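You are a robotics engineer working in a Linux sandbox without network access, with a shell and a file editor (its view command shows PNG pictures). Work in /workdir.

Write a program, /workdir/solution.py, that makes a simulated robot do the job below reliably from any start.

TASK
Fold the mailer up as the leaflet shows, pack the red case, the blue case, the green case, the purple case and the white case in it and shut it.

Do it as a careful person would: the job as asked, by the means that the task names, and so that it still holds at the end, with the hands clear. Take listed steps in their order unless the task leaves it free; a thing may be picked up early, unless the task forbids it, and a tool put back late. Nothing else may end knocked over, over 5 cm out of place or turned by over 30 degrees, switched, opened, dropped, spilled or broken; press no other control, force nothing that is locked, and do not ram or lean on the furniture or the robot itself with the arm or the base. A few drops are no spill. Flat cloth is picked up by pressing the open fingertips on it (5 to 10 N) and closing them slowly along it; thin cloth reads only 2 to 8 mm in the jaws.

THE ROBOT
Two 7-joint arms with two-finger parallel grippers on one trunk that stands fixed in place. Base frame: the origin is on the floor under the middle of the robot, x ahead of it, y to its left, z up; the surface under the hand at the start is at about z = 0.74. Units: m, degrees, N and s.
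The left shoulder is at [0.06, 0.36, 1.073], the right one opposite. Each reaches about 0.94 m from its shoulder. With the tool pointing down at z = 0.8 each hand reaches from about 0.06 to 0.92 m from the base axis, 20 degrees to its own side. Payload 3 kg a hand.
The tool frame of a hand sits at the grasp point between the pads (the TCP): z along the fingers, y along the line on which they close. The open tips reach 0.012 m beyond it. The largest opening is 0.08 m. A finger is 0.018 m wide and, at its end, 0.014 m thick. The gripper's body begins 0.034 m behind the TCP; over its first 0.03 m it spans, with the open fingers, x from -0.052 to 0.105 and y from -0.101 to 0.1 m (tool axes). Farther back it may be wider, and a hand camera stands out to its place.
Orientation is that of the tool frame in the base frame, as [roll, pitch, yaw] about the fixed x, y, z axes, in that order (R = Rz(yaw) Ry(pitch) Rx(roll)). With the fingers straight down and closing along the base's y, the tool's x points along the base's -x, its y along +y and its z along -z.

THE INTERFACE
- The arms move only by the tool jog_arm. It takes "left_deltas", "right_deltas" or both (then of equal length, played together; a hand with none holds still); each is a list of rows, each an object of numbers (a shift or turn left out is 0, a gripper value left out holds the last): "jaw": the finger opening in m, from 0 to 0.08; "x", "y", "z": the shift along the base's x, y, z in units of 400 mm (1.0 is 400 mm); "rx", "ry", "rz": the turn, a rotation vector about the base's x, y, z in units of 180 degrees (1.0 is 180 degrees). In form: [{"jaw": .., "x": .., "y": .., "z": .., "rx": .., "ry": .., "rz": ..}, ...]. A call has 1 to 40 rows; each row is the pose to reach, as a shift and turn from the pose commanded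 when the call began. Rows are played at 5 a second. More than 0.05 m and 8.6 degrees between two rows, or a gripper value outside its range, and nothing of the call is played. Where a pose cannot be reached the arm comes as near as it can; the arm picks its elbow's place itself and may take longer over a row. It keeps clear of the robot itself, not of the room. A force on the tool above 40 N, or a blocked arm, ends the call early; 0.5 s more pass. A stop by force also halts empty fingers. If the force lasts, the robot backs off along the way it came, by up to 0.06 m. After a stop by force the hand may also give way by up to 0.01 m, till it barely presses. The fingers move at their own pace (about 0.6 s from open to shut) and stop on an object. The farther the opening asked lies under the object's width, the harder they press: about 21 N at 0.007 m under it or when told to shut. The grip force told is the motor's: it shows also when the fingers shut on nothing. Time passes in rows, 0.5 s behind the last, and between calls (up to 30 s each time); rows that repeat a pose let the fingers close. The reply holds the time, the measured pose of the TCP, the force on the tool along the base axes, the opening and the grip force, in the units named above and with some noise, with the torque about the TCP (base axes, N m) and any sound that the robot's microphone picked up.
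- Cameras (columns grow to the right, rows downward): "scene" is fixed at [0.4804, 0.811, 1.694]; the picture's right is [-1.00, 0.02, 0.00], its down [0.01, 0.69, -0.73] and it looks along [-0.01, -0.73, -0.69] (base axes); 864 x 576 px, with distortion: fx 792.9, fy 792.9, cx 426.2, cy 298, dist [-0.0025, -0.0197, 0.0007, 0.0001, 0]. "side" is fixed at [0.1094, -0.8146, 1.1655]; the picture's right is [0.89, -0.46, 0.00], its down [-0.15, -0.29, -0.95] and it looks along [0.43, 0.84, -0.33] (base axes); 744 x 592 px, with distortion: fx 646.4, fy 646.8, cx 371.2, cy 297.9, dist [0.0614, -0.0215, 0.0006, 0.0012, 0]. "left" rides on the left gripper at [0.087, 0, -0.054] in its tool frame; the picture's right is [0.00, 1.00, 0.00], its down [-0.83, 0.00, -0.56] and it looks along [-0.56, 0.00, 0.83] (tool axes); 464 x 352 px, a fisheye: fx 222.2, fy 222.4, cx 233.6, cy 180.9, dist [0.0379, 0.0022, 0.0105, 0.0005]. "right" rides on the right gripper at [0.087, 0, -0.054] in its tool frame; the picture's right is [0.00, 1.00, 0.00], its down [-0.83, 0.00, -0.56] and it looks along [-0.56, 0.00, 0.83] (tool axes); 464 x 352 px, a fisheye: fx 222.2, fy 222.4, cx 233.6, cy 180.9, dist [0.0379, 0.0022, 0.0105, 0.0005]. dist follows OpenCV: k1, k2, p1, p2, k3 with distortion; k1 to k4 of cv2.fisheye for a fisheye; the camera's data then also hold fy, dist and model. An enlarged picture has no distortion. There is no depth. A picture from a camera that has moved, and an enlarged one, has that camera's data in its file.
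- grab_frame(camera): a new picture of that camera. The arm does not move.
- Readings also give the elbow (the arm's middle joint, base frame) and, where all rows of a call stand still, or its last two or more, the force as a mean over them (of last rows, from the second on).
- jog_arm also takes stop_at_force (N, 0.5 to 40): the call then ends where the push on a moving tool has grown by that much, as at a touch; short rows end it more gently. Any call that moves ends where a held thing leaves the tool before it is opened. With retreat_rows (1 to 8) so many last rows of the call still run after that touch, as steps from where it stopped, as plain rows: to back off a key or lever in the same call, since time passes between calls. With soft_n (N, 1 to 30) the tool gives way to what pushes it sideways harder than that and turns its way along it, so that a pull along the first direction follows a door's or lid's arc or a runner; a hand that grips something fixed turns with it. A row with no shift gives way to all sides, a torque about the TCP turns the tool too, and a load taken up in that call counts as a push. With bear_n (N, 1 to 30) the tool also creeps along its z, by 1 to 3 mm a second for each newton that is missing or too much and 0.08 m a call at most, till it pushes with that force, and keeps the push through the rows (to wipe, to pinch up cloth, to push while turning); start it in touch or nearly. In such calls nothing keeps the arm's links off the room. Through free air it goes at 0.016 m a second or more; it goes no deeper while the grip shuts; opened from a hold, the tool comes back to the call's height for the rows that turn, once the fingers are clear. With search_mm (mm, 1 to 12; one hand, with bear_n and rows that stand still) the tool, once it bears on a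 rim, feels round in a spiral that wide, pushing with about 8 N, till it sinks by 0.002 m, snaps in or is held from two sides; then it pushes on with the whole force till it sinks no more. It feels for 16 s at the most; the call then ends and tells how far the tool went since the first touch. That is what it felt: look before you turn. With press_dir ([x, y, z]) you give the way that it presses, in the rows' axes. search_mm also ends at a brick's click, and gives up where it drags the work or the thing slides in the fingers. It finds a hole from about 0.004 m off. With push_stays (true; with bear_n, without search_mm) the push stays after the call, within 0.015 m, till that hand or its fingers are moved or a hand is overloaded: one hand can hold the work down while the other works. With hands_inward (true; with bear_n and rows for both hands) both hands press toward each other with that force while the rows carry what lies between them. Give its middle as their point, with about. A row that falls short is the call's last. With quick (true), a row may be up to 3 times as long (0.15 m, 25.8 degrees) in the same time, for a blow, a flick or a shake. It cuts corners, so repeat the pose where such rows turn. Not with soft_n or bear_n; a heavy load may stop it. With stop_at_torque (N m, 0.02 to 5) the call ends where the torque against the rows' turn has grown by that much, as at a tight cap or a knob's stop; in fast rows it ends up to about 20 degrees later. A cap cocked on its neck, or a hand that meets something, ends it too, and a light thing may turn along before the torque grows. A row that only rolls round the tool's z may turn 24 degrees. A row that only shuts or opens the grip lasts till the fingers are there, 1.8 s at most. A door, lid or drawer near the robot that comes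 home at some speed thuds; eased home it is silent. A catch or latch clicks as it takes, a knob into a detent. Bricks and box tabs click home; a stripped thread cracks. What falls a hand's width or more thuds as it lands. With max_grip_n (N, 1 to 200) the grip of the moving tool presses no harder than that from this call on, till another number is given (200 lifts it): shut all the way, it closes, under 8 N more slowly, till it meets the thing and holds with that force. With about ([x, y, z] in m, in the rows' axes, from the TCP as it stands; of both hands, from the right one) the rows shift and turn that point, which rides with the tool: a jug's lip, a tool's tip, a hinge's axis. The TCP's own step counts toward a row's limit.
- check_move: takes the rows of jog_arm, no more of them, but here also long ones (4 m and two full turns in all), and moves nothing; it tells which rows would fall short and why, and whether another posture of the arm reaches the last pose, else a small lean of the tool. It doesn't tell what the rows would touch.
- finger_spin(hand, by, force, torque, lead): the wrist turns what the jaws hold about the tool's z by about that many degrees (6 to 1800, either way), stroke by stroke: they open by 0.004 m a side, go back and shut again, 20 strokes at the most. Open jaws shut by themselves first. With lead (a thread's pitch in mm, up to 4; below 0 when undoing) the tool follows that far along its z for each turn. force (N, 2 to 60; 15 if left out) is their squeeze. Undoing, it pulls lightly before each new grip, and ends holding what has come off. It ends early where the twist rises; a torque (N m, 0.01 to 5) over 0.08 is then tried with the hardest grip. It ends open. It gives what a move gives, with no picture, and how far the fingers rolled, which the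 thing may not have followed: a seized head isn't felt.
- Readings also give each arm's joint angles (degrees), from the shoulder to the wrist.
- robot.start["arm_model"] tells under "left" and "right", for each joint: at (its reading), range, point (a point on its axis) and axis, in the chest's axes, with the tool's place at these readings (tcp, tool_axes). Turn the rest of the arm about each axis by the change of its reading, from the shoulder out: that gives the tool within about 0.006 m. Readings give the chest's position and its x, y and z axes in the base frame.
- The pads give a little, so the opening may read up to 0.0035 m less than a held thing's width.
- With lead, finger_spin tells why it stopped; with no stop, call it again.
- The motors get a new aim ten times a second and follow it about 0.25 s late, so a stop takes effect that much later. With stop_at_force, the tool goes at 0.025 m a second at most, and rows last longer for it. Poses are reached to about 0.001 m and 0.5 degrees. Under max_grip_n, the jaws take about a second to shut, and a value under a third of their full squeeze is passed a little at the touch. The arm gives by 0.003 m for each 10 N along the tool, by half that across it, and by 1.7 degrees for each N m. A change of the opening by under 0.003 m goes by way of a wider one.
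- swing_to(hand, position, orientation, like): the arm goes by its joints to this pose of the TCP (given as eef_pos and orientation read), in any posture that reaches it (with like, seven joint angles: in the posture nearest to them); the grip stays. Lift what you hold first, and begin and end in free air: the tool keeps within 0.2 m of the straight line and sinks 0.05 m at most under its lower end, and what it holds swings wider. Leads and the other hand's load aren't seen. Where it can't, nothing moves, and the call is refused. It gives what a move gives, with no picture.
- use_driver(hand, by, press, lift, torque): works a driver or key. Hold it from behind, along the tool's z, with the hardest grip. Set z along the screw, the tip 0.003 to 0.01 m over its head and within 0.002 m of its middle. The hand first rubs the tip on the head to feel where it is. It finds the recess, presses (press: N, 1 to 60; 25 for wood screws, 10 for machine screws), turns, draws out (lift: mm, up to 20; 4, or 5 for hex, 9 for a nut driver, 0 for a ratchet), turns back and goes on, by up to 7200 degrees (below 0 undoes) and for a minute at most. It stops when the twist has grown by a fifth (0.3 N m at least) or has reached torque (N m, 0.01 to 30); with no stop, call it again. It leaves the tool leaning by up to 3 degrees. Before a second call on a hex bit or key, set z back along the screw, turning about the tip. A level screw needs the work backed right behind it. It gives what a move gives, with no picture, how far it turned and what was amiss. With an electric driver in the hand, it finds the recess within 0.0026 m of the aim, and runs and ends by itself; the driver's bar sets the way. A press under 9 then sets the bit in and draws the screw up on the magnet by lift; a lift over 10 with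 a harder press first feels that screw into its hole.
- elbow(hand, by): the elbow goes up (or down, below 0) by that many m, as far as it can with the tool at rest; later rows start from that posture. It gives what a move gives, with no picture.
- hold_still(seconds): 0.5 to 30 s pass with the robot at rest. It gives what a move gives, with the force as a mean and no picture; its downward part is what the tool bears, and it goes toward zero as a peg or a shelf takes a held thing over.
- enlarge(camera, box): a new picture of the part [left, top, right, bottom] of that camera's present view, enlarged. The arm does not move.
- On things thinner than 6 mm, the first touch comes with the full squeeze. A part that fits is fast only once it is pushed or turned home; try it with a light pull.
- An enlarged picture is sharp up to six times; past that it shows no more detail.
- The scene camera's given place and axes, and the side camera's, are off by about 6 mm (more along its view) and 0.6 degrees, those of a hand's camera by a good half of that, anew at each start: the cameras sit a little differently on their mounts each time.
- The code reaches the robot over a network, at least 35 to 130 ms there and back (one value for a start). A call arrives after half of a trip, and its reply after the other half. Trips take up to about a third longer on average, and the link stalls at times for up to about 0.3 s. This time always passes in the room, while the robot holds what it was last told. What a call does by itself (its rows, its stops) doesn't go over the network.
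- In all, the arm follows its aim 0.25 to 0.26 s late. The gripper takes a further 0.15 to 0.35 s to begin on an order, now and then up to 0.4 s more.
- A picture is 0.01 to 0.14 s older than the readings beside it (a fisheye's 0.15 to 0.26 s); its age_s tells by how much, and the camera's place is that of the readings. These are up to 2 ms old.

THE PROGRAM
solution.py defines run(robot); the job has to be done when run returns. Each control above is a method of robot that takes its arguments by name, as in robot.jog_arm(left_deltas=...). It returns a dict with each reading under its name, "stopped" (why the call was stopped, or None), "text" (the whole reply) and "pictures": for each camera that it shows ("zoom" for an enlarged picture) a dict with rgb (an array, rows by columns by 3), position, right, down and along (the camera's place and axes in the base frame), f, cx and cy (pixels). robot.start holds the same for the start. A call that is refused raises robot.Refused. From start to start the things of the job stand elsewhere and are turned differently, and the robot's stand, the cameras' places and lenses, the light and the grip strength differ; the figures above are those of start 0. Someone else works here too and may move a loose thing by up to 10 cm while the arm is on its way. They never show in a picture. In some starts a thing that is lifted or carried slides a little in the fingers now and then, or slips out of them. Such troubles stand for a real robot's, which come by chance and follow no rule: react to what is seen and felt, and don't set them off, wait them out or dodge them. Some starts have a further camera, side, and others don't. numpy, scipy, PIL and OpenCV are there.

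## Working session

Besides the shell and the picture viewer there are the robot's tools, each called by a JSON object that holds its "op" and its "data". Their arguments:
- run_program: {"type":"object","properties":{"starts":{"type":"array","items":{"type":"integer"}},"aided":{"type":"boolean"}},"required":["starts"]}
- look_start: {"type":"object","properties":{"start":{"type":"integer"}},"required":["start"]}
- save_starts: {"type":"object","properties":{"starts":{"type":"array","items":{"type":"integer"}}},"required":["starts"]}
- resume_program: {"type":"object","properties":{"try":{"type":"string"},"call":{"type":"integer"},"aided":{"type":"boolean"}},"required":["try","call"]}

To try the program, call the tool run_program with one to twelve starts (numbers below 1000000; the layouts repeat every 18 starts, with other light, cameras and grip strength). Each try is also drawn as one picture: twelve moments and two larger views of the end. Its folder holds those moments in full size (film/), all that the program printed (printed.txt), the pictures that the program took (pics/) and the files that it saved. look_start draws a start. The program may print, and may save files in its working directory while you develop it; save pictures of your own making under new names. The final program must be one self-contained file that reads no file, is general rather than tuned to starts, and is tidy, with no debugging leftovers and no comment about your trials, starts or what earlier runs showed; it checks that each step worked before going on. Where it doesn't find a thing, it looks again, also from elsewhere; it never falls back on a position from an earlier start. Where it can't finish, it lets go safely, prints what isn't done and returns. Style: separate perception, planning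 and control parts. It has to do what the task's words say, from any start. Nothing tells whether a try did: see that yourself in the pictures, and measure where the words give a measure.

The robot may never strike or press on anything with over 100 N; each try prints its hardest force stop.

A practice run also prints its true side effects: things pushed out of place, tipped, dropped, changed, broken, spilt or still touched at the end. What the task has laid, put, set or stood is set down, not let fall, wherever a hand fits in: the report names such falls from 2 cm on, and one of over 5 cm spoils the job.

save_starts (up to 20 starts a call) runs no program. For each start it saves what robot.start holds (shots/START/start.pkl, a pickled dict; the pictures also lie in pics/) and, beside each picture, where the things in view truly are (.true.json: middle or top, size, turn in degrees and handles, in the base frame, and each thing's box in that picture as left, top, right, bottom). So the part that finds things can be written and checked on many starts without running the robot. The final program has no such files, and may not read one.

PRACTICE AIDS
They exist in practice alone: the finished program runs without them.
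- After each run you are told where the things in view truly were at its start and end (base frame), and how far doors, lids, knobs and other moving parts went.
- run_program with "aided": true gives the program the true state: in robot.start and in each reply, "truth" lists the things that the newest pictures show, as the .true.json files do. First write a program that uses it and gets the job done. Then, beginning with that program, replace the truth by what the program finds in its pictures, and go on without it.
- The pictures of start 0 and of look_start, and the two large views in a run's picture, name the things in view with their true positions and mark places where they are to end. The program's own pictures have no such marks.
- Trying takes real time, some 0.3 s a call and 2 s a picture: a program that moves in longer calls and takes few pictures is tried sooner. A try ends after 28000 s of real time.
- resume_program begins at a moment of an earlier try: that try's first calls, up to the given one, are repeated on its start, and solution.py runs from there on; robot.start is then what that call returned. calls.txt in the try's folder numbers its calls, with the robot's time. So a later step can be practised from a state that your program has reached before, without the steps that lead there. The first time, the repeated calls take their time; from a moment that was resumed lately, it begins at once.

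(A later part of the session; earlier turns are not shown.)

```bash
cd /workdir && cat src/a_geom.py src/b_see.py
```

```text
"""Folds a card mailer, packs five cases in it and shuts it.

Units are mm, degrees and N. The table frame is the robot's base frame lifted to the table top. The mailer frame has its
origin under the middle of the mailer's floor, x along its length and y toward its lid.
"""
import itertools
import re
from contextlib import suppress
from dataclasses import dataclass, field, replace
from functools import partial

import cv2
import numpy as np
from scipy import ndimage
from scipy.spatial.transform import Rotation

# ======================================================================================================================
# Geometry
# ======================================================================================================================

TABLE_Z = 740.0
UP = np.array([0.0, 0.0, 1.0])
AXES = {'x': (1, 0, 0), 'y': (0, 1, 0), 'z': (0, 0, 1)}


def vec(*values):
    return np.array(values, float)


def rot(axis, angle):
    """Rotation matrix about a named or given unit axis."""
    x, y, z = AXES[axis] if isinstance(axis, str) else axis
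    cross = np.array([[0, -z, y], [z, 0, -x], [-y, x, 0]], float)
    angle = np.radians(angle)
    return np.eye(3) + np.sin(angle) * cross + (1 - np.cos(angle)) * cross @ cross


def heading(angle):
    """Unit vector in a plane."""
    return vec(np.cos(np.radians(angle)), np.sin(np.radians(angle)))


def bearing(v):
    return np.degrees(np.arctan2(v[1], v[0]))


def wrap(angle, period=360.0):
    return (angle + period / 2) % period - period / 2


def rectangle(x0, x1, y0, y1):
    return np.array([(x0, y0), (x1, y0), (x1, y1), (x0, y1)], float)


def mirrored(half):
    """A polygon that is symmetric in x, from one of its halves."""
    return np.array(half + [(-x, y) for x, y in half[::-1]], float)


def placed(points, pose):
    """Points of a plane moved to the pose (x, y, yaw)."""
    return np.asarray(points, float) @ rot('z', pose[2])[:2, :2].T + pose[:2]


def at_height(points, z):
    points = np.asarray(points, float)
    return np.concatenate([points, np.full(points.shape[:-1] + (1,), float(z))], -1)


# ======================================================================================================================
# What is known of the things
# ======================================================================================================================

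CARD = 2.8              # thickness of the card
CASE_WIDTH, CASE_HEIGHT = 37.0, 26.0
CASES = ('red', 'blue', 'green', 'purple', 'white')
WORKSPACE = vec(620, 0), vec(300, 420)      # middle and half size of the part of the table that the hands reach


@dataclass
class Panel:
    """A stiff piece of the blank, drawn flat. It folds up about its hinge; `out` points from the hinge into the panel."""
    parent: str
    hinge: tuple
    out: tuple
    outline: np.ndarray

    def rim(self, spacing=5.0):
        """Points along the outline, and the outline's direction at each."""
        points, directions = [], []
        for a, b in zip(self.outline, np.roll(self.outline, -1, 0)):
            length = np.linalg.norm(b - a)
            count = max(1, round(length / spacing))
            points += [a + (b - a) * (k + 0.5) / count for k in range(count)]
            directions += [(b - a) / length] * count
        return np.array(points), np.array(directions)


def blank_panels():
    panels = {
        'floor': Panel('', (0, 0), (0, 1), rectangle(-96.5, 96.5, -56.5, 56.5)),
        'front wall': Panel('floor', (0, -56.5), (0, -1), rectangle(-98.5, 98.5, -93.3, -56.5)),
        'wall top': Panel('front wall', (0, -93.3), (0, -1), rectangle(-94.5, 94.5, -100.5, -93.3)),
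        'inner wall': Panel('wall top', (0, -100.5), (0, -1),
                            mirrored([(94.5, -100.5), (92, -135.5), (70, -135.5), (70, -138.5), (36, -138.5), (36, -135.5)])),
        'back wall': Panel('floor', (0, 56.5), (0, 1), rectangle(-96.5, 96.5, 56.5, 94)),
        'lid': Panel('back wall', (0, 94), (0, 1), rectangle(-93.5, 93.5, 94, 197.3)),
        'flap': Panel('lid', (0, 197.3), (0, 1), mirrored([(88, 197.3), (76.5, 225.3)])),
    }
    front_ear = [(100, -53.5), (132.4, -53.5), (132.4, -81), (122.5, -100.7), (100, -100.7)]
    back_ear = [(100, 53.5), (132, 53.5), (132, 78), (122.5, 97.4), (100, 97.4)]
    wing = [(93.5, 100), (102.5, 104), (109, 111), (116, 121), (122, 132), (122, 179), (93.5, 190)]
    for s in (1, -1):
        flip = vec(s, 1)
        side = f'side{s:+}'
        panels[side] = Panel('floor', (96.5 * s, 0), (s, 0), rectangle(96.5, 134, -53.5, 53.5) * flip)
        panels[f'front ear{s:+}'] = Panel(side, (0, -53.5), (0, -1), front_ear * flip)
        panels[f'back ear{s:+}'] = Panel(side, (0, 53.5), (0, 1), back_ear * flip)
        panels[f'wing{s:+}'] = Panel('lid', (91.8 * s, 0), (s, 0), wing * flip)
    return panels


PANELS = blank_panels()


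@dataclass
class Mailer:
    """Where the mailer lies (x, y, yaw) and how far its panels are folded."""
    pose: np.ndarray
    folds: dict = field(default_factory=dict)

    def moved(self, pose=None, folds=None):
        return Mailer(self.pose if pose is None else np.array(pose, float), {**self.folds, **(folds or {})})

    def local(self, place):
        """A place on the table in the mailer frame."""
        return (place[:2] - self.pose[:2]) @ rot('z', self.pose[2])[:2, :2]

    def holds(self, place):
        return (abs(self.local(place)) < (96.5, 56.5)).all()

    def frames(self):
        """For each panel, the turn and shift that take its flat drawing into the table frame."""
        frames = {'': (rot('z', self.pose[2]), vec(self.pose[0], self.pose[1], 0))}
        for name, panel in PANELS.items():
            turn, shift = frames[panel.parent]
            if self.folds.get(name):
                fold = rot((panel.out[1], -panel.out[0], 0), self.folds[name])
                pivot = vec(*panel.hinge, CARD / 2)
                turn, shift = turn @ fold, shift + turn @ (pivot - fold @ pivot)
            frames[name] = turn, shift
        return frames

    def faces(self):
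        """For each panel, the corners of its lower and upper face in the table frame."""
        frames = self.frames()
        return {name: [at_height(panel.outline, z) @ frames[name][0].T + frames[name][1] for z in (0, CARD)]
                for name, panel in PANELS.items()}


# ======================================================================================================================
# Perception
# ======================================================================================================================

def sample(image, pixels, border=0.0):
    """Values of an image at the given (column, row) places."""
    pixels = np.asarray(pixels, np.float32)
    grid = pixels.reshape(-1, pixels.shape[-2], 2)
    values = cv2.remap(image, grid, None, cv2.INTER_LINEAR, borderMode=cv2.BORDER_CONSTANT, borderValue=(border,) * 3)
    return values.reshape(pixels.shape[:-1] + image.shape[2:])


class View:
    """One picture of a hand camera, with the camera's place in the table frame."""

    def __init__(self, hand, picture, opening, mount, grey=None):
        self.hand, self.picture, self.mount = hand, picture, mount
        self.place = np.array(picture['position']) * 1000 - TABLE_Z * UP
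        self.axes = np.array([picture[key] for key in ('right', 'down', 'along')]).T
        self.rgb = picture['rgb'].astype(np.float32)
        self.clear = self._clear_of_hand(opening)
        self.balance(self._commonest_grey() if grey is None else grey)

    def balance(self, grey):
        """Takes the camera's colour cast out; `grey` is the table's colour."""
        self.grey = grey
        self.colour = self.rgb / grey.astype(np.float32)
        red, green, blue = np.moveaxis(self.colour, -1, 0)
        self.light = (red + green + blue) / 3
        self.brown = (red - blue) / (self.light + 20)
        self.shade = np.log(cv2.GaussianBlur(self.light, (0, 0), 0.7) + 10)
        self.card = (self.brown > 0.2) & (green > blue) & (green > 0.6 * red) & (red > green)

    def _commonest_grey(self):
        rgb = cv2.blur(self.rgb, (3, 3))[self.clear]
        tint = np.log(rgb[:, [0, 2]] + 1) - np.log(rgb[:, [1]] + 1)
        pale = (rgb.min(1) > 60) & (rgb.max(1) < 250) & (abs(tint[:, 0] - tint[:, 1]) < 0.25) & (abs(tint).max(1) < 0.2)
        red, blue = np.exp(np.median(tint[pale], 0)) if pale.any() else (1, 1)
        return vec(red, 1, blue)

    def _pixels(self, local):
        """Fisheye projection of points in the camera's axes."""
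        picture = self.picture
        radius = np.hypot(local[..., 0], local[..., 1]) + 1e-9
        angle = np.arctan2(radius, local[..., 2])
        scale = angle * np.polyval([*picture['dist'][::-1], 1], np.minimum(angle, 1.5) ** 2) / radius
        return local[..., :2] * scale[..., None] * (picture['f'], picture['fy']) + (picture['cx'], picture['cy'])

    def project(self, points, mount=None):
        """Pixels of points in the table frame. The mount is the camera's shift and turn from its given place."""
        mount = self.mount if mount is None else mount
        turn = Rotation.from_rotvec(mount[3:], degrees=True).as_matrix()
        return self._pixels(((points - self.place) @ self.axes - mount[:3]) @ turn)

    def _clear_of_hand(self, opening):
        """Pixels that show the room rather than the lens's rim, the fingers or the gripper's body."""
        rows, columns = np.indices(self.rgb.shape[:2])
        right, down = (columns - self.picture['cx']) / self.picture['f'], (rows - self.picture['cy']) / self.picture['f']
        clear = ((np.hypot(right, down) < 1.02) & (down < 0.66 - 0.24 * right ** 2)).astype(np.uint8)
        to_camera = np.array([(0, 1, 0), (-0.827, 0, -0.563), (-0.563, 0, 0.827)]).T
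        share = np.linspace(0, 1, 12)[:, None, None, None]
        for s in (1, -1):
            for section in [(-2, 14), (17, 14), (-2, -10), (19, -10)], [(-2, -8), (20, -4), (0, -36), (42, -36)]:
                corners = np.array([(x, s * (opening / 2 + y), z) for x in (-12, 12) for y, z in section])
                points = (corners[:, None] * share + corners[None] * (1 - share)).reshape(-1, 3)
                pixels = self._pixels((points - (87, 0, -54)) @ to_camera)
                cv2.fillConvexPoly(clear, cv2.convexHull(pixels.astype(np.int32)), 0)
        return ndimage.binary_erosion(clear, iterations=3)

    def shows(self, pixels):
        return sample(self.clear.astype(np.float32), pixels) > 0.99

    def silhouette(self, mailer, zoom=2):
        """Mask of the mailer as this camera would see it, `zoom` times finer than the picture."""
        mask = np.zeros(np.multiply(self.clear.shape, zoom), np.uint8)
        share = np.linspace(0, 1, 8, endpoint=False)[None, :, None]
        for lower, upper in mailer.faces().values():
            rings = [(face[:, None] * (1 - share) + np.roll(face, -1, 0)[:, None] * share).reshape(-1, 3) for face in (lower, upper)]
            lower, upper = np.round(((self.project(np.array(rings)) + 0.5) * zoom - 0.5) * 8).astype(np.int32)
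            strips = np.stack([lower, np.roll(lower, -1, 0), np.roll(upper, -1, 0), upper], 1)
            for polygons in [lower], [upper], strips[::2], strips[1::2]:
                cv2.fillPoly(mask, list(polygons), 1, shift=3)
        return mask


class Grid:
    """A top view of a part of the table: rows go along x, columns along y."""

    def __init__(self, low, high, cell):
        self.low, self.cell = np.array(low, float), cell
        self.shape = tuple(np.ceil((np.array(high) - self.low) / cell).astype(int))
        self.points = np.moveaxis(np.mgrid[:self.shape[0], :self.shape[1]], 0, -1) * cell + self.low

    def mask(self, polygons):
        mask = np.zeros(self.shape, np.uint8)
        for polygon in polygons:
            cv2.fillPoly(mask, [np.round((polygon[:, :2] - self.low)[:, ::-1] / self.cell * 8).astype(np.int32)], 1, shift=3)
        return mask.astype(bool)

    def value(self, image, points):
        return ndimage.map_coordinates(image, np.moveaxis((points - self.low) / self.cell, -1, 0), order=1, mode='nearest')


def search_mailer(views, guess, turns):
    """Rough search of the whole table for the card's shape, trying the guess turned by each of `turns`."""
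    grid = Grid((150, -600), (1100, 600), 4.0)
    seen = []
    for view in views:
        pixels = view.project(at_height(grid.points, CARD))
        seen.append((view, pixels, (sample(view.card.astype(np.float32), pixels) - 0.5) * view.shows(pixels)))
    best = -np.inf, guess
    for turn in turns:
        trial = guess.moved(guess.pose + (0, 0, turn))
        score = 0
        for view, pixels, evidence in seen:
            if trial.folds:
                shape = sample(view.silhouette(trial, 1), pixels).astype(np.float32)
            else:
                shape = grid.mask([faces[0] for faces in trial.faces().values()]).astype(np.float32)
            template = 2 * shape - cv2.dilate(shape, np.ones((13, 13)))
            score = score + np.fft.irfft2(np.fft.rfft2(evidence) * np.conj(np.fft.rfft2(template)), grid.shape)
        peak = np.unravel_index(np.argmax(score), grid.shape)
        if score[peak] > best[0]:
            shift = wrap(np.array(peak), np.array(grid.shape)) * grid.cell
            best = score[peak], trial.moved(trial.pose + (*shift, 0))
    return best[1]


class Rims:
    """Points along the edges of both faces of all panels."""

    def __init__(self):
        self.parts = {}
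        for name, panel in PANELS.items():
            points, directions = panel.rim()
            self.parts[name] = np.concatenate([[at_height(points + step * directions, z) for step in (0, 1)] for z in (0, CARD)], 1)
        self.owner = np.concatenate([[name] * part.shape[1] for name, part in self.parts.items()])

    def of(self, mailer):
        """The points in the table frame, and as many again 1 mm farther along their edges."""
        frames = mailer.frames()
        return np.concatenate([part @ frames[name][0].T + frames[name][1] for name, part in self.parts.items()], 1)


RIMS = Rims()


def match_edges(view, mailer, reach):
    """Pairs the points on the mailer's expected outline with the card's edge in the picture, up to `reach` pixels off.

    Returns the points' numbers, the outline's normals, the edge's pixels, and how many points should have shown."""
    pixels, ahead = view.project(RIMS.of(mailer))
    along = (ahead - pixels) / (np.linalg.norm(ahead - pixels, axis=1, keepdims=True) + 1e-9)
    normals = along[:, ::-1] * (1, -1)
    mask = view.silhouette(mailer)

    def covered(offsets):
        return sample(mask, (pixels[:, None] + normals[:, None] * np.array(offsets)[:, None] + 0.5) * 2 - 0.5) > 0

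    normals[covered([1.0])[:, 0]] *= -1
    inner, outer = covered([-0.8, -2.5]), covered([0.9, 2, 3.5, 5])
    offsets = np.arange(-reach - 2, reach + 2.1, 0.5)
    lines = pixels[:, None] + normals[:, None] * offsets[:, None]
    usable = np.flatnonzero(inner.all(1) & ~outer.any(1) & view.shows(lines[:, abs(offsets) < 4]).all(1))
    if not len(usable):
        return usable, normals[usable], pixels[usable], 0
    lines, normals = lines[usable], normals[usable]
    brown = sum(sample(view.brown, lines + along[usable, None] * k) for k in (-1, 0, 1)) / 3
    drop = -ndimage.gaussian_filter1d(brown, 1.5, axis=1, order=1)
    inside, outside = np.roll(brown, 4, 1), np.roll(brown, -4, 1)
    good = (inside > 0.2) & (inside < 0.95) & (abs(outside) < 0.2) & (abs(offsets) <= reach) & view.shows(lines)
    merit = np.where(good, drop * (1 - 0.5 * (offsets / reach) ** 2), 0)
    rows, peak = np.arange(len(usable)), np.clip(merit.argmax(1), 1, len(offsets) - 2)
    before, top, after = (drop[rows, peak + k] for k in (-1, 0, 1))
    fine = np.clip((after - before) / (2 * np.maximum(2 * top - before - after, 1e-6)), -1, 1)
    edges = lines[rows, peak] + normals * fine[:, None] * 0.5
    found = merit[rows, peak] > 0.015
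    return usable[found], normals[found], edges[found], len(usable)


@dataclass
class Fit:
    mailer: Mailer
    mounts: dict
    matched: float          # share of the expected outline that was found in its place
    spread: np.ndarray      # standard deviations of x, y and yaw


def fit_mailer(views, guess, loose=None, calibrate=False, reaches=(12, 8, 5, 3, 3)):
    """Fits the mailer's outline to the pictures. `loose` tells for each uncertain fold how far off it may be.

    With `calibrate`, the cameras' mounts are fitted too."""
    loose = loose or {}
    hands = sorted({view.hand for view in views}) if calibrate else []
    mounts = {view.hand: view.mount for view in views}
    prior = np.concatenate([guess.pose, [guess.folds.get(name, 0) for name in loose], np.zeros(6 * len(hands)), [-0.3]])
    leeway = np.concatenate([[30, 30, 15], list(loose.values()), *[[3.5, 3.5, 4, 0.35, 0.35, 0.35]] * len(hands), [0.1]])

    def unpack(x):
        fitted = x[3 + len(loose):-1].reshape(-1, 6)
        return guess.moved(x[:3], dict(zip(loose, x[3:]))), {**mounts, **dict(zip(hands, fitted))}

    def misfit(x, matches):
        mailer, mount = unpack(x)
        points = RIMS.of(mailer)[0]
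        return np.concatenate([((view.project(points[index], mount[view.hand]) - edges) * normals).sum(1) + x[-1]
                               for view, (index, normals, edges, _) in zip(views, matches)])

    x = prior.copy()
    for reach in reaches:
        mailer, mount = unpack(x)
        for view in views:
            view.mount = mount[view.hand]
        matches = [match_edges(view, mailer, reach) for view in views]
        errors = misfit(x, matches)
        slopes = np.stack([(misfit(x + 0.01 * step, matches) - errors) / 0.01 for step in np.eye(len(x))], 1)
        step = np.zeros(len(x))
        for width in np.geomspace(reach, reach / 4, 5):
            weights = 0.3 / (1 + ((errors + slopes @ step) / width) ** 2) ** 2
            normal = slopes.T * weights @ slopes + np.diag(leeway ** -2.0)
            step = -np.linalg.solve(normal, slopes.T * weights @ errors + (x - prior) / leeway ** 2)
        x = x + step
    expected = sum(match[3] for match in matches)
    errors = misfit(x, matches)
    return Fit(*unpack(x), (abs(errors) < 1.5).sum() / max(expected, 30), np.sqrt(np.diag(np.linalg.inv(normal))[:3]))


def likeness(view, mailer):
    """How well the mailer's outline covers the card in a picture, and its raised rims lie on edges."""
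    points = RIMS.of(mailer)
    pixels, ahead = view.project(points[:, points[0, :, 2] > 8]) if points[0, :, 2].max() > 8 else view.project(points[:, :1])
    normals = (ahead - pixels)[:, ::-1] * (1, -1) / (np.linalg.norm(ahead - pixels, axis=1, keepdims=True) + 1e-9)
    across = sample(view.shade, pixels[:, None] + normals[:, None] * np.arange(-2, 3)[:, None])
    contrast = np.minimum(abs(across[:, 2:] - across[:, :-2]).max(1), 0.3)
    return ((view.card - 0.5) * view.clear * view.silhouette(mailer, 1)).sum() + 8 * (contrast - 0.13) @ view.shows(pixels)


OPEN_LIDS = [{'back wall': 50, 'lid': 38}, {'back wall': 26, 'lid': 2}]      # where a lid that is let go springs back to


def best_fold(views, mailer, name):
    """The mailer with a fold, and those that go with it, as the pictures show them best; in doubt it stays as it is."""
    if name == 'front wall':
        trials = [{name: wall, 'wall top': top, 'inner wall': inner} for wall in range(0, 91, 10)
                  for top, inner in ((0, 0), (25, 0), (50, 0), (70, 0), (55, 45), (82, 97))]
    elif name == 'lid':
        trials = [{'back wall': wall, name: lid} for wall in range(10, 91, 10) for lid in range(0, 91, 10)]
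    elif name in ('wall top', 'inner wall') or name == 'back wall' and mailer.folds.get('lid'):
        trials = []
    else:
        trials = [{name: angle} for angle in range(-44 if 'ear' in name else 0, 121, 4)]

    def score(folds):
        change = sum(abs(angle - mailer.folds.get(name, 0)) for name, angle in folds.items())
        return sum(likeness(view, mailer.moved(folds=folds)) for view in views) - 0.5 * change

    return mailer.moved(folds=max([{}, *trials], key=score))


def refit_mailer(views, guess, unsure, turn):
    """Fits a mailer that may have been shifted and turned by up to `turn`, and whose `unsure` folds may be at any angle."""
    loose = {**{name: 3 for name, angle in guess.folds.items() if angle}, **dict.fromkeys(unsure, 8)}
    shapes = [guess] + [guess.moved(folds=folds) for folds in OPEN_LIDS if 'lid' in unsure]
    fits = []
    for search, shape in itertools.product((False, True), shapes):
        fit = fit_mailer(views, search_mailer(views, shape, range(-turn, turn + 1, 6)) if search else shape, loose)
        if unsure:
            mailer = shape.moved(fit.mailer.pose)
            for name in unsure:
                mailer = best_fold(views, mailer, name)
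            fit = fit_mailer(views, mailer, loose, reaches=(6, 4, 3))
        fits.append(fit)
        if fit.matched > 0.8:
            break
    return max(fits, key=lambda fit: fit.matched)


@dataclass
class Case:
    name: str
    pose: np.ndarray        # x, y and the yaw of one of its sides
    merit: float = 0.0

    def outline(self):
        half = CASE_WIDTH / 2
        return placed(rectangle(-half, half, -half, half), self.pose)


def has_tint(colour, name):
    """Pixels of the named case's hue."""
    red, green, blue = np.moveaxis(colour + 4, -1, 0)
    if name == 'red':
        return (red > 1.7 * green) & (red > 1.5 * blue) & (blue > 0.75 * green)
    if name == 'blue':
        return (blue > 1.4 * green) & (blue > 1.45 * red) & (green > 0.85 * red)
    if name == 'green':
        return (green > 1.4 * red) & (green > 1.15 * blue)
    if name == 'purple':
        return (blue > 1.35 * green) & (red > 1.18 * green) & (blue > red)
    return (np.ptp(colour, axis=-1) < 0.22 * green) & (green > 45)


class TopView:
    """A picture redrawn from above at the height of the cases' tops."""

    def __init__(self, view, grid, top):
        pixels = view.project(at_height(grid.points, top))
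        self.grid, self.colour, self.shown = grid, sample(view.colour, pixels), view.shows(pixels)
        rays = at_height(grid.points, top) - view.place
        self.grain = (rays ** 2).sum(-1) / abs(rays[..., 2]) / view.picture['f']

    def ring_score(self, name):
        """How well each cell matches the gold ring in the middle of the named case's top."""
        red, green, blue = np.moveaxis(self.colour, -1, 0)
        gold = np.ascontiguousarray({'white': red - blue, 'green': red}.get(name, green))
        half, span = round(11 / self.grid.cell), round(28 / self.grid.cell) | 1
        radius = np.hypot(*np.mgrid[-half:half + 1, -half:half + 1]) * self.grid.cell
        blur = 0.5 + 0.8 * min(self.grain[self.shown].mean(), 1.8) if self.shown.any() else 1
        template = np.exp(-0.5 * ((radius - 5.6) / blur) ** 2).astype(np.float32)
        match = np.pad(cv2.matchTemplate(gold, template, cv2.TM_CCOEFF_NORMED), half)
        tinted = cv2.blur((has_tint(self.colour, name) & self.shown).astype(np.float32), (span, span))
        return np.clip(match, 0, 1) * np.clip(2.5 * tinted - 0.4, 0, 1) * self.shown

    def square(self, centre):
        """The yaw of a case's top round a centre, and how clearly its sides show (0 to 1)."""
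        yaws = np.arange(-45, 45)
        side = np.stack(np.meshgrid(np.arange(14, 22.1, 0.5), np.arange(-13, 14), indexing='ij'), -1)
        points = np.array([[placed(side, (*centre, yaw + quarter)) for quarter in (0, 90, 180, 270)] for yaw in yaws])
        profile = sample(np.log(self.colour + 10), (points - self.grid.low)[..., ::-1] / self.grid.cell).mean(3)
        steps = np.linalg.norm(profile[:, :, 3:] - profile[:, :, :-3], axis=-1).max(2)
        strength = ndimage.gaussian_filter1d(np.sqrt(steps).sum(1), 2, mode='wrap')
        return yaws[strength.argmax()], min(1.0, 4 * (1 - strength.min() / (strength.max() + 1e-9)))


def measure_case(view, name, place, top):
    """The case near a place in one picture, and the picture's grain there in mm."""
    above = TopView(view, Grid(place - 36, place + 36, 0.5), top)
    score = above.ring_score(name) * (np.linalg.norm(above.grid.points - place, axis=-1) < 10)
    centre = above.grid.points[np.unravel_index(score.argmax(), score.shape)] if score.any() else place
    yaw, clearness = above.square(centre)
    return Case(name, vec(*centre, yaw), score.max() * clearness), above.grain.mean()


def least_merit(name, grain):
    """Coarse pictures mislead more easily, and printed paper can pass for the white case."""
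    return np.interp(grain, (1, 1.5), (0.68, 0.79)) if name == 'white' else np.interp(grain, (2.5, 3.5), (0.55, 0.68))


def likely_places(views, names, centre, reach, top=CASE_HEIGHT):
    """For each named case, the three places within reach of a centre that look most like it."""
    grid = Grid(centre - reach - 20, centre + reach + 20, 1.25)
    tops = [TopView(view, grid, top) for view in views]
    places = {}
    for name in names:
        votes = sum(ndimage.maximum_filter(above.ring_score(name), 3) ** 4 for above in tops)
        votes = ndimage.gaussian_filter(votes, 1)
        peaks = (votes == ndimage.maximum_filter(votes, 25)) & (votes > 0.03)
        places[name] = grid.points[peaks][np.argsort(-votes[peaks])[:3]]
    return places


def find_cases(views, names, centre, reach, top=CASE_HEIGHT):
    """Those of the named cases that show within reach of a centre."""
    found = {}
    for name, places in likely_places(views, names, centre, reach, top).items():
        best = 0.0
        for place in places:
            sightings = [(case, grain) for case, grain in (measure_case(view, name, place, top) for view in views)
                         if case.merit > least_merit(name, grain)]
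            trust = sum(case.merit ** 2 for case, _ in sightings)
            if trust > best:
                best, found[name] = trust, max(sightings, key=lambda pair: pair[0].merit ** 2 / pair[1])[0]
    return found


@dataclass
class Table:
    grid: Grid
    free: np.ndarray        # cells of bare table, or under the mailer or a case
    edge: np.ndarray        # a point of the near edge, and the bearing from there into the table

    def depth(self, points):
        """How far points lie behind the near edge."""
        return (points - self.edge[:2]) @ heading(self.edge[2])


def fit_edge(points):
    """The line that most of the points lie on, as a point and the bearing of its normal; None unless it stands out."""
    def support(points):
        lines = []
        for angle in np.arange(-12, 12.1, 0.25):
            votes = np.convolve(np.histogram(points @ heading(angle), np.arange(1000) - 0.5)[0], np.bartlett(9), 'same')
            lines.append((votes.max(), votes.argmax(), angle))
        return max(lines)

    votes, depth, angle = support(points)
    rival = support(points[abs(points @ heading(angle) - depth) > 12])[0]
    return vec(*heading(angle) * depth, angle) if votes > max(120, 2 * rival) else None


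def map_table(views, mailer, cases):
    """Finds the bare table as the smooth grey region round the mailer, and its near edge as the line on which all views agree."""
    grid = Grid((200, -600), (1100, 600), 3.0)
    blank = grid.mask([faces[0] for faces in mailer.faces().values()])
    away = ndimage.distance_transform_edt(~blank) * grid.cell
    seeds = (away > 9) & (away < 40) & (grid.points[..., 0] > mailer.pose[0])
    free, borders = np.zeros(grid.shape, bool), []
    for view in views:
        shade = np.log(cv2.GaussianBlur(view.colour, (0, 0), 0.8) + 10)
        slope = np.hypot(*np.gradient(shade.mean(2)))
        labels, count = ndimage.label(ndimage.binary_opening((slope < 0.035) & (np.ptp(shade, axis=2) < 0.17) & view.clear))
        pixels = view.project(at_height(grid.points, 0))
        regions = ndimage.map_coordinates(labels, np.moveaxis(pixels[..., ::-1], -1, 0), order=0)
        bare = (np.bincount(regions[seeds], minlength=count + 1) > 40)[regions] & (regions > 0)
        free |= bare
        step = abs(np.gradient(sample(view.shade, pixels), axis=0))
        border = (step > 0.04) & (step == ndimage.maximum_filter1d(step, 7, 0)) & np.roll(bare, -4, 0) & np.roll(view.shows(pixels), 2, 0)
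        borders.append(grid.points[border & (away > 12) & (grid.points[..., 0] < mailer.pose[0])])
    edge = fit_edge(np.concatenate(borders))
    if edge is None:
        return None
    table = Table(grid, free, edge)
    loose = blank | grid.mask([case.outline() for case in cases])
    free |= ndimage.distance_transform_edt(~loose) * grid.cell < 8
    table.free = ndimage.binary_closing(free, iterations=5) & (table.depth(grid.points) > 0)
    return table
```

```bash
cd /workdir && cat src/c_plan.py
```

```text
# ======================================================================================================================
# Planning
# ======================================================================================================================

TIP = 12.2                      # from the TCP to the fingertips
FINGER_WIDTH, FINGER_DEPTH = 18.4, 14.7
SHOULDER = {'left': vec(60, 360), 'right': vec(60, -360)}
AZIMUTH = {'left': 115.0, 'right': 245.0}       # middle of the directions in which a hand can point its camera side
AZIMUTH_RANGE = 130.0
REACH = 792.0                   # from the shoulder, fingers down
ELBOW_UP, ELBOW_OUT = 10.0, 70.0                # angles of the upper arm's joint; an elbow that is out keeps the wrists apart
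TRAVEL_HEIGHT = 170.0
GRIP_HEIGHT = 22.0              # of the TCP over a case's bottom
LIFT = 48.5                     # a carried case clears the walls, and has not far to fall if it slips
LEAD_X = 62.0                   # where along the mailer the leading hand works on the front wall and the lid
SLOTS = np.array([(46, 27), (46, -17), (-46, 27), (-46, -17), (0, 5)], float)


@dataclass
class Pose:
    """Place and axes of a tool, and the opening to go with them (None keeps it)."""
    at: np.ndarray
    axes: np.ndarray
    jaw: float = None

    def shifted(self, x=0.0, y=0.0, z=0.0):
        return replace(self, at=self.at + (x, y, z))

    def at_height(self, z):
        return replace(self, at=vec(*self.at[:2], z))

    def opened(self, jaw):
        return replace(self, jaw=jaw)


class Frame:
    """A frame on the table. A mirrored one lets either hand play the part that is written for the mailer's +x side."""

    def __init__(self, pose=(0, 0, 0), side=1):
        self.origin = vec(pose[0], pose[1], 0)
        self.turn, self.flip = rot('z', pose[2]) @ np.diag([side, 1, 1]), np.diag([1, side, 1])

    def to_table(self, pose):
        return Pose(self.origin + self.turn @ pose.at, self.turn @ pose.axes @ self.flip, pose.jaw)

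    def from_table(self, pose):
        return Pose(self.turn.T @ (pose.at - self.origin), self.turn.T @ pose.axes @ self.flip, pose.jaw)


def tool(azimuth, lean=0.0, roll=0.0):
    """Fingers down with the camera toward `azimuth`; the hand leans toward its camera and rolls about that direction."""
    return rot('z', azimuth) @ np.diag([1.0, -1, -1]) @ rot('y', -lean) @ rot('x', roll)


def fingertip(point, axes, offset, jaw):
    """The pose that puts a spot at the end of the fingers (`offset` along the tool's x and y) on a point."""
    return Pose(vec(*point) - axes @ (*offset, TIP), axes, jaw)


def blade(point, jaw=0.0):
    """Pushing with the narrow face of the shut fingers that looks away from the camera."""
    return fingertip(point, tool(0, -1, 0.6), (-FINGER_WIDTH / 2, 0), jaw)


def far_pad(point, roll, jaw):
    """Working with the pad of the finger on the lid's side; the hand stands beside the mailer."""
    return fingertip(point, tool(0, 0, roll), (0, -jaw / 2), jaw)


def near_pad(point, roll, jaw):
    return fingertip(point, tool(0, 0, roll), (0, jaw / 2), jaw)


def interpolate(hand, start, end, shares):
    """Poses between two others; the hand turns the way round that its wrist allows."""
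    azimuths = [AZIMUTH[hand] + wrap(bearing(pose.axes[:, 0]) - AZIMUTH[hand]) for pose in (start, end)]
    first, last = (rot('z', -azimuth) @ pose.axes for azimuth, pose in zip(azimuths, (start, end)))
    tilt = Rotation.from_matrix(first.T @ last).as_rotvec()
    return [Pose(start.at + (end.at - start.at) * share,
                 rot('z', np.interp(share, (0, 1), azimuths)) @ first @ Rotation.from_rotvec(tilt * share).as_matrix(), end.jaw)
            for share in shares]


def angle_between(first, second):
    return np.degrees(Rotation.from_matrix(first.axes.T @ second.axes).magnitude())


def rows_along(starts, paths, step, turn):
    """Cuts the hands' paths into equally many rows of at most `step` mm and `turn` degrees."""
    rows, last = {hand: [] for hand in paths}, dict(starts)
    for k in range(max(map(len, paths.values()))):
        goals = {hand: path[min(k, len(path) - 1)] for hand, path in paths.items()}
        count = 1
        for hand, goal in goals.items():
            quarters = interpolate(hand, last[hand], goal, np.linspace(0, 1, 5))
            angle = 4 * max(map(angle_between, quarters, quarters[1:]))
            count = max(count, int(np.ceil(max(np.linalg.norm(goal.at - last[hand].at) / step, angle / turn) - 1e-6)))
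        for hand, goal in goals.items():
            rows[hand] += interpolate(hand, last[hand], goal, np.arange(1, count + 1) / count)
        last = goals
    return rows


def steps(start, end, step):
    """Evenly spaced values after `start` up to `end`."""
    return np.linspace(start, end, int(np.ceil(abs(end - start) / step)) + 1)[1:]


# ---- Paths of the fingers on the card, in the mailer frame ----

def folding_tip(angle, length):
    """Distance from the hinge and height of a fingertip that holds a panel at an angle, 9 mm inside its free edge."""
    if angle <= 90:
        out, height = (0, CARD / 2) + length * heading(angle) + CARD / 2 * heading(angle - 90)
        return vec(out, max(height - 9, 1.2))
    return (0, CARD / 2) + (length - 9) * heading(angle) + CARD / 2 * heading(angle - 90)


def ear_push(angle, end):
    """A corner of the shut fingers low against the front (end -1) or back (end 1) ear of a standing side; it rolls, not slides."""
    along, normal = heading(-90 - angle), heading(-angle)
    corner = vec(FINGER_WIDTH / 2 if angle > 90 else -FINGER_WIDTH / 2, FINGER_DEPTH)
    distance = np.interp(angle, (0, 25), (28, 39)) - FINGER_WIDTH * (angle > 90)
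    x, y = (96.5, -53.5) + distance * along + CARD / 2 * normal - corner
    return fingertip((x, -end * y, 12), tool(0, 2), (0, 0), 0)


def front_point(wall, top, inner, distance):
    """(y, z) on the outer face of the inner wall, `distance` from its hinge, with the front's three folds at these angles."""
    point, direction = vec(-56.5, CARD / 2), 180
    for fold, length in (wall, 36.8), (top, 7.2), (inner, distance):
        direction -= fold
        point = point + length * heading(direction)
    return point + CARD / 2 * heading(direction + 90)


def front_push(wall, top, inner, force=0.0):
    """The back of the far finger against the front, near its free edge, pressing along the front wall with that force."""
    upright = wall + top + inner > 90
    point = front_point(wall, top, inner, 26) + (2, 0) if upright else front_point(wall, top, inner, 37) + (1, -11)
    return fingertip((LEAD_X, *point + force * heading(-wall) / (1.3, 2.5)), tool(0, 0, np.interp(wall, (0, 60), (15, 10))), (0, -27), 28)


def front_wall_push(wall, jaw=80.0):
    """The near pad against the front wall; the far finger stays high over an inner wall that is already bent."""
    y, z = (-56.5, CARD / 2) + 36.8 * heading(180 - wall) + CARD / 2 * heading(270 - wall)
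    return near_pad((LEAD_X, y + 2, z - 6), 40, jaw)


def astride_front(z, roll):
    """One finger outside the front wall and the other on the inner wall."""
    return near_pad((LEAD_X, np.interp(z, (20, 32), (-57, -59.5)), z), roll, np.interp(z, (14, 28), (30, 34)))


FLAP_HINGE, FLAP_LENGTH, FLAP_STAND = 197.3, 28.2, 40.0


def flap_pinch(point, squeeze=None, sink=0.0, give=0.0):
    """The near finger stands on the lid while the far pad is at a point (out from the flap's hinge, up)."""
    out, up = point
    raised = 13 if up > CARD else 0
    span = vec(out + FLAP_STAND + raised, up - CARD)
    jaw = np.linalg.norm(span) - raised
    pose = far_pad((40, FLAP_HINGE + out, up - sink), bearing(span), jaw)
    return Pose(pose.at, rot('x', give) @ pose.axes, None if squeeze is None else jaw - squeeze)


def flap_tip(angle):
    """Where the far pad's end has to be to hold the flap at an angle."""
    edge = point = (0, CARD / 2) + FLAP_LENGTH * heading(angle) + CARD / 2 * heading(angle - 90)
    for _ in range(4):
        roll = bearing(point + (FLAP_STAND + 13, -CARD))
        point = edge - 9 * heading(max(angle, roll + 90))
        point[1] = max(point[1], 0.5)
    return point


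def lid_point(wall, lid, short=0.0):
    """(y, z) on the lid's outer face, `short` of its nose, with the back wall and the lid folded by these angles."""
    return (56.5, CARD / 2) + 37.5 * heading(wall) + (103.3 - short) * heading(wall + lid) + CARD / 2 * heading(wall + lid - 90)


def nose_lift(wall):
    """The far pad behind the lid's nose, raising the back wall from the flat."""
    slope = wall + min(13, wall)
    y, z = lid_point(wall, slope - wall) - 2.5 * np.clip((80 - wall) / 50, 0, 1) * heading(slope)
    return far_pad((LEAD_X, y, z - 11), np.interp(wall, (3, 15), (-10, 0)), 80)


LID_LEAN, LID_SHORT = 35.0, 41.0        # how the hand that shuts the lid leans back, and how far from the nose it presses
TUCK_GAPE = 25.0                        # how far open the lid stands while the flap is bent under


def from_behind(point, lean, corner=-1):
    """The front (-1) or back (1) edge of the shut fingertips on a point (y, z) in the middle of the mailer."""
    return fingertip((0, *point), tool(90, lean), (corner * FINGER_WIDTH / 2, 0), 0)


def from_front(point, lean):
    """The inner edges of the open fingertips on a point (y, z), to both sides of the middle of the mailer."""
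    return fingertip((0, *point), tool(-90, lean), (-FINGER_WIDTH / 2, 0), 80)


def front_stop(y):
    """Fingers against the front wall, with the gripper's body clear of the flap's arc."""
    return from_front((-57.9 + y, 32), 45)


def lid_swing(wall, lid):
    """The fingers push the lid's nose while the lid leans back, and move down the lid as it comes upright."""
    slope = wall + lid
    lean = np.interp(slope, (45, 90), (0, LID_LEAN))
    nose = lid_point(wall, lid) - np.interp(slope, (40, 70), (2.5, 0)) * heading(slope)
    return from_behind(nose - np.interp(slope, (70, 95), (11, LID_SHORT)) * heading(max(slope, 90 - lean)), lean)


def lid_press(gape):
    """The fingertips roll on the lid, which stands `gape` degrees open, from their front edge to their back edge."""
    rolled = gape < LID_LEAN
    return from_behind(lid_point(90, 90 - gape, LID_SHORT + FINGER_WIDTH * rolled), LID_LEAN, 1 if rolled else -1)


def flap_push(gape, flap, distance):
    """The fingers hold the flap folded by `flap`, at that distance from its hinge."""
    way = 180 - gape + flap
    hinge = lid_point(90, 90 - gape) + CARD / 2 * (heading(way - 90) - heading(90 - gape))
    return from_front(hinge + distance * heading(way), 25)


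# ---- Room on the table ----

SIDES_ROOM, EARS_ROOM = rectangle(-165, 165, -32, 32), rectangle(-142, 142, -114, 114)
STATION_ROOM = mirrored([(118, -140), (118, 95), (160, 112), (160, 198), (90, 262)])
PIVOT = vec(0, 43)              # middle of the flat blank
FINGER_PRINT = np.array([(x, s * y) for x in (-11, 0, 11) for y in (26, 37, 48) for s in (1, -1)])
HAND_PRINT = np.array([(x, y) for x in (-36, 0, 36) for y in (-101, -50, 50, 101)] + [(x, y) for x in (-52, 70, 105) for y in (-50, 0, 50)])


def clearance(grid, mask):
    """Distance of each cell from the marked ones."""
    return ndimage.distance_transform_edt(~mask) * grid.cell if mask.any() else np.full(grid.shape, 1000.0)


def stretch(hand, points):
    return np.linalg.norm(points - SHOULDER[hand], axis=-1)


def hand_at(pose, side):
    """The hand that is on this side of a mailer."""
    return 'left' if side * heading(pose[2])[1] > 0 else 'right'


def other_hand(hand):
    return 'left' if hand == 'right' else 'right'


def lead_side(pose):
    """The side of the mailer whose hand reaches the flap more easily."""
    return min((1, -1), key=lambda side: stretch(hand_at(pose, side), placed((40 * side, 210), pose)))


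def choose_station(table, mailer):
    """A pose at the near edge, with the mailer's front hanging over it and room for the hands on both sides."""
    room = clearance(table.grid, ~table.free & (table.depth(table.grid.points) > 15))
    outline = np.concatenate([np.linspace(a, b, 6) for a, b in zip(STATION_ROOM[1:-2], STATION_ROOM[2:-1])])

    def cost(pose):
        cramped = np.clip(95 - table.grid.value(room, placed(outline, pose)), 0, None).mean()
        needs = [(side, (65 * side, 155)) for side in (1, -1)] + [(lead_side(pose), (25 * lead_side(pose), 215))]
        farthest = max(stretch(hand_at(pose, side), placed(point, pose)) for side, point in needs)
        return (cramped + max(0, farthest - REACH + 15) + 0.03 * np.linalg.norm(pose[:2] - mailer.pose[:2])
                - 0.1 * table.depth(pose[:2]))

    places = itertools.product((85, 74), np.arange(-250, 251, 5))
    return min((vec(*placed(place, table.edge), table.edge[2] - 90) for place in places), key=cost)


@dataclass
class Slide:
    """How a hand that pinches a side wall moves the mailer."""
    hand: str
    grip: Pose              # in the mailer frame
    poses: list             # of the mailer

    def swept(self, mailer):
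        return [faces[0] for pose in self.poses for faces in mailer.moved(pose).faces().values()]


def plan_slide(start, goal):
    """The mailer turns about its middle while that goes straight; the hand is the one whose wrist allows the turn."""
    options = []
    ends = np.array([placed(PIVOT, start), placed(PIVOT, goal)])
    for turn in wrap(goal[2] - start[2]) + vec(0, 360, -360):
        for hand, side, azimuth in itertools.product(SHOULDER, (1, -1), (90, -90)):
            first = wrap(start[2] + azimuth - AZIMUTH[hand])
            twist = max(abs(first), abs(first + turn))
            farthest = max(stretch(hand, placed((96.5 * side, 0), pose)) for pose in (start, goal))
            cost = abs(turn) + 0.2 * farthest + 0.3 * abs(wrap(goal[2] + azimuth - 180)) + 20 * max(0, twist - AZIMUTH_RANGE)
            options.append((cost, turn, hand, side, azimuth))
    _, turn, hand, side, azimuth = min(options)
    poses = []
    for share in steps(0, 1, 1 / max(abs(turn) / 5, np.linalg.norm(ends[1] - ends[0]) / 12, 1)):
        yaw = start[2] + turn * share
        poses.append(vec(*placed(-PIVOT, (*(ends[0] + (ends[1] - ends[0]) * share), yaw)), yaw))
    return Slide(hand, Pose(vec(98 * side, 0, 28), tool(azimuth)), poses)


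class Obstacles:
    """What a hand that grips a case has to keep clear of, and the grips (x, y, azimuth) that have failed."""

    def __init__(self, table, mailer, cases, failures):
        self.grid = grid = table.grid
        self.failures = failures
        faces = [face for pair in mailer.faces().values() for face in pair]
        self.low = clearance(grid, grid.mask([face for face in faces if face[:, 2].max() > 9] + [case.outline() for case in cases]))
        self.tall = clearance(grid, grid.mask([face for face in faces if face[:, 2].max() > 50]))
        self.unknown = ndimage.gaussian_filter((~table.free & (table.depth(grid.points) > 15)).astype(float), 3)

    def crowding(self, place, azimuth):
        fingers, hand = (placed(points, (*place, azimuth)) for points in (FINGER_PRINT, HAND_PRINT))
        value = self.grid.value
        failed = sum(np.linalg.norm(grip[:2] - place) < 12 and abs(wrap(grip[2] - azimuth, 180)) < 20 for grip in self.failures)
        return (60 * failed + 60 * np.clip(5 - value(self.low, fingers), 0, None).mean() + 150 * value(self.unknown, fingers).mean()
                + 60 * np.clip(10 - value(self.tall, hand), 0, None).mean() + 60 * value(self.unknown, hand).mean())


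@dataclass
class Grasp:
    hand: str
    azimuth: float
    lean: float

    def pose(self, place, height, jaw=None):
        return Pose(vec(*place[:2], height), tool(self.azimuth, self.lean), jaw)


def choose_grasp(case, obstacles, hands=tuple(SHOULDER)):
    """The least crowded way to grip a case, and its cost. Beyond its reach a hand leans back toward its shoulder."""
    options = []
    place = case.pose[:2]
    for hand, azimuth in itertools.product(hands, case.pose[2] + vec(0, 90, 180, 270)):
        distance = stretch(hand, place)
        gain = 3 * max(heading(azimuth) @ (SHOULDER[hand] - place) / distance, 0.01)
        lean = max(0, distance - REACH) / gain
        twist = abs(wrap(azimuth - AZIMUTH[hand]))
        cost = (obstacles.crowding(place, azimuth) + 0.1 * distance + 0.08 * abs(wrap(azimuth - 180))
                + 3 * lean + 50 * max(0, lean - 15) + 20 * max(0, twist - AZIMUTH_RANGE))
        options.append((cost, Grasp(hand, azimuth, min(lean, 15))))
    return min(options, key=lambda option: option[0])[::-1]


def choose_parking(table, case, hand, obstacles, reserved):
    """A place near a case that the work will not need, and the grasp in which to set it down; None if there is none."""
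    grid = table.grid
    good = (clearance(grid, ~table.free) > 28) & (reserved > 34) & (obstacles.low > 45) & (stretch(hand, grid.points) < REACH - 25)
    spots = grid.points[::3, ::3][good[::3, ::3]]
    spots = spots[np.argsort(np.linalg.norm(spots - case.pose[:2], axis=1))[:300]]

    def cost(option):
        spot, azimuth = option
        return (obstacles.crowding(spot, azimuth) + 0.1 * np.linalg.norm(spot - case.pose[:2])
                + 0.4 * (max(0, 70 - grid.value(obstacles.low, spot[None])[0]) + max(0, 50 - grid.value(reserved, spot[None])[0])))

    azimuths = table.edge[2] + vec(180, 90 if hand == 'left' else 270)
    return min(itertools.product(spots, azimuths), key=cost, default=None)


def lies_packed(mailer, case):
    return (min(abs(mailer.local(case.pose) - slot).max() for slot in SLOTS) < 7
            and abs(wrap(case.pose[2] - mailer.pose[2], 90)) < 12)


def choose_slot(taken, near):
    """The nearest free slot, corners first, edged away from the places that are taken. All are in the mailer frame."""
    def gap(place):
        return min([44, *(abs(place - other).max() for other in taken)])

    slot = min((slot for slot in SLOTS if gap(slot) > 25), key=lambda slot: (not slot[0], np.linalg.norm(slot - near)))
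    return slot + max(itertools.product(range(-4, 5), repeat=2), key=lambda shift: gap(slot + shift) - 0.3 * np.hypot(*shift))


def way_round_lid(mailer, place, hand):
    """Points on the way from a place to the open mailer that keep a low hand clear of the raised lid."""
    x, y = mailer.local(place)
    lane = np.copysign(165, x)
    sideways = abs(x) < 165 and y > 60
    if sideways and y > 240 and stretch(hand, placed((lane, y), mailer.pose)) > REACH - 10:
        lane = min(lane, -lane, key=lambda lane: stretch(hand, placed((lane, y), mailer.pose)))
    points = [(lane, y)] * int(sideways) + [(lane, 20)] * int(y > 30 and not mailer.holds(place))
    return [placed(point, mailer.pose) for point in points]
```

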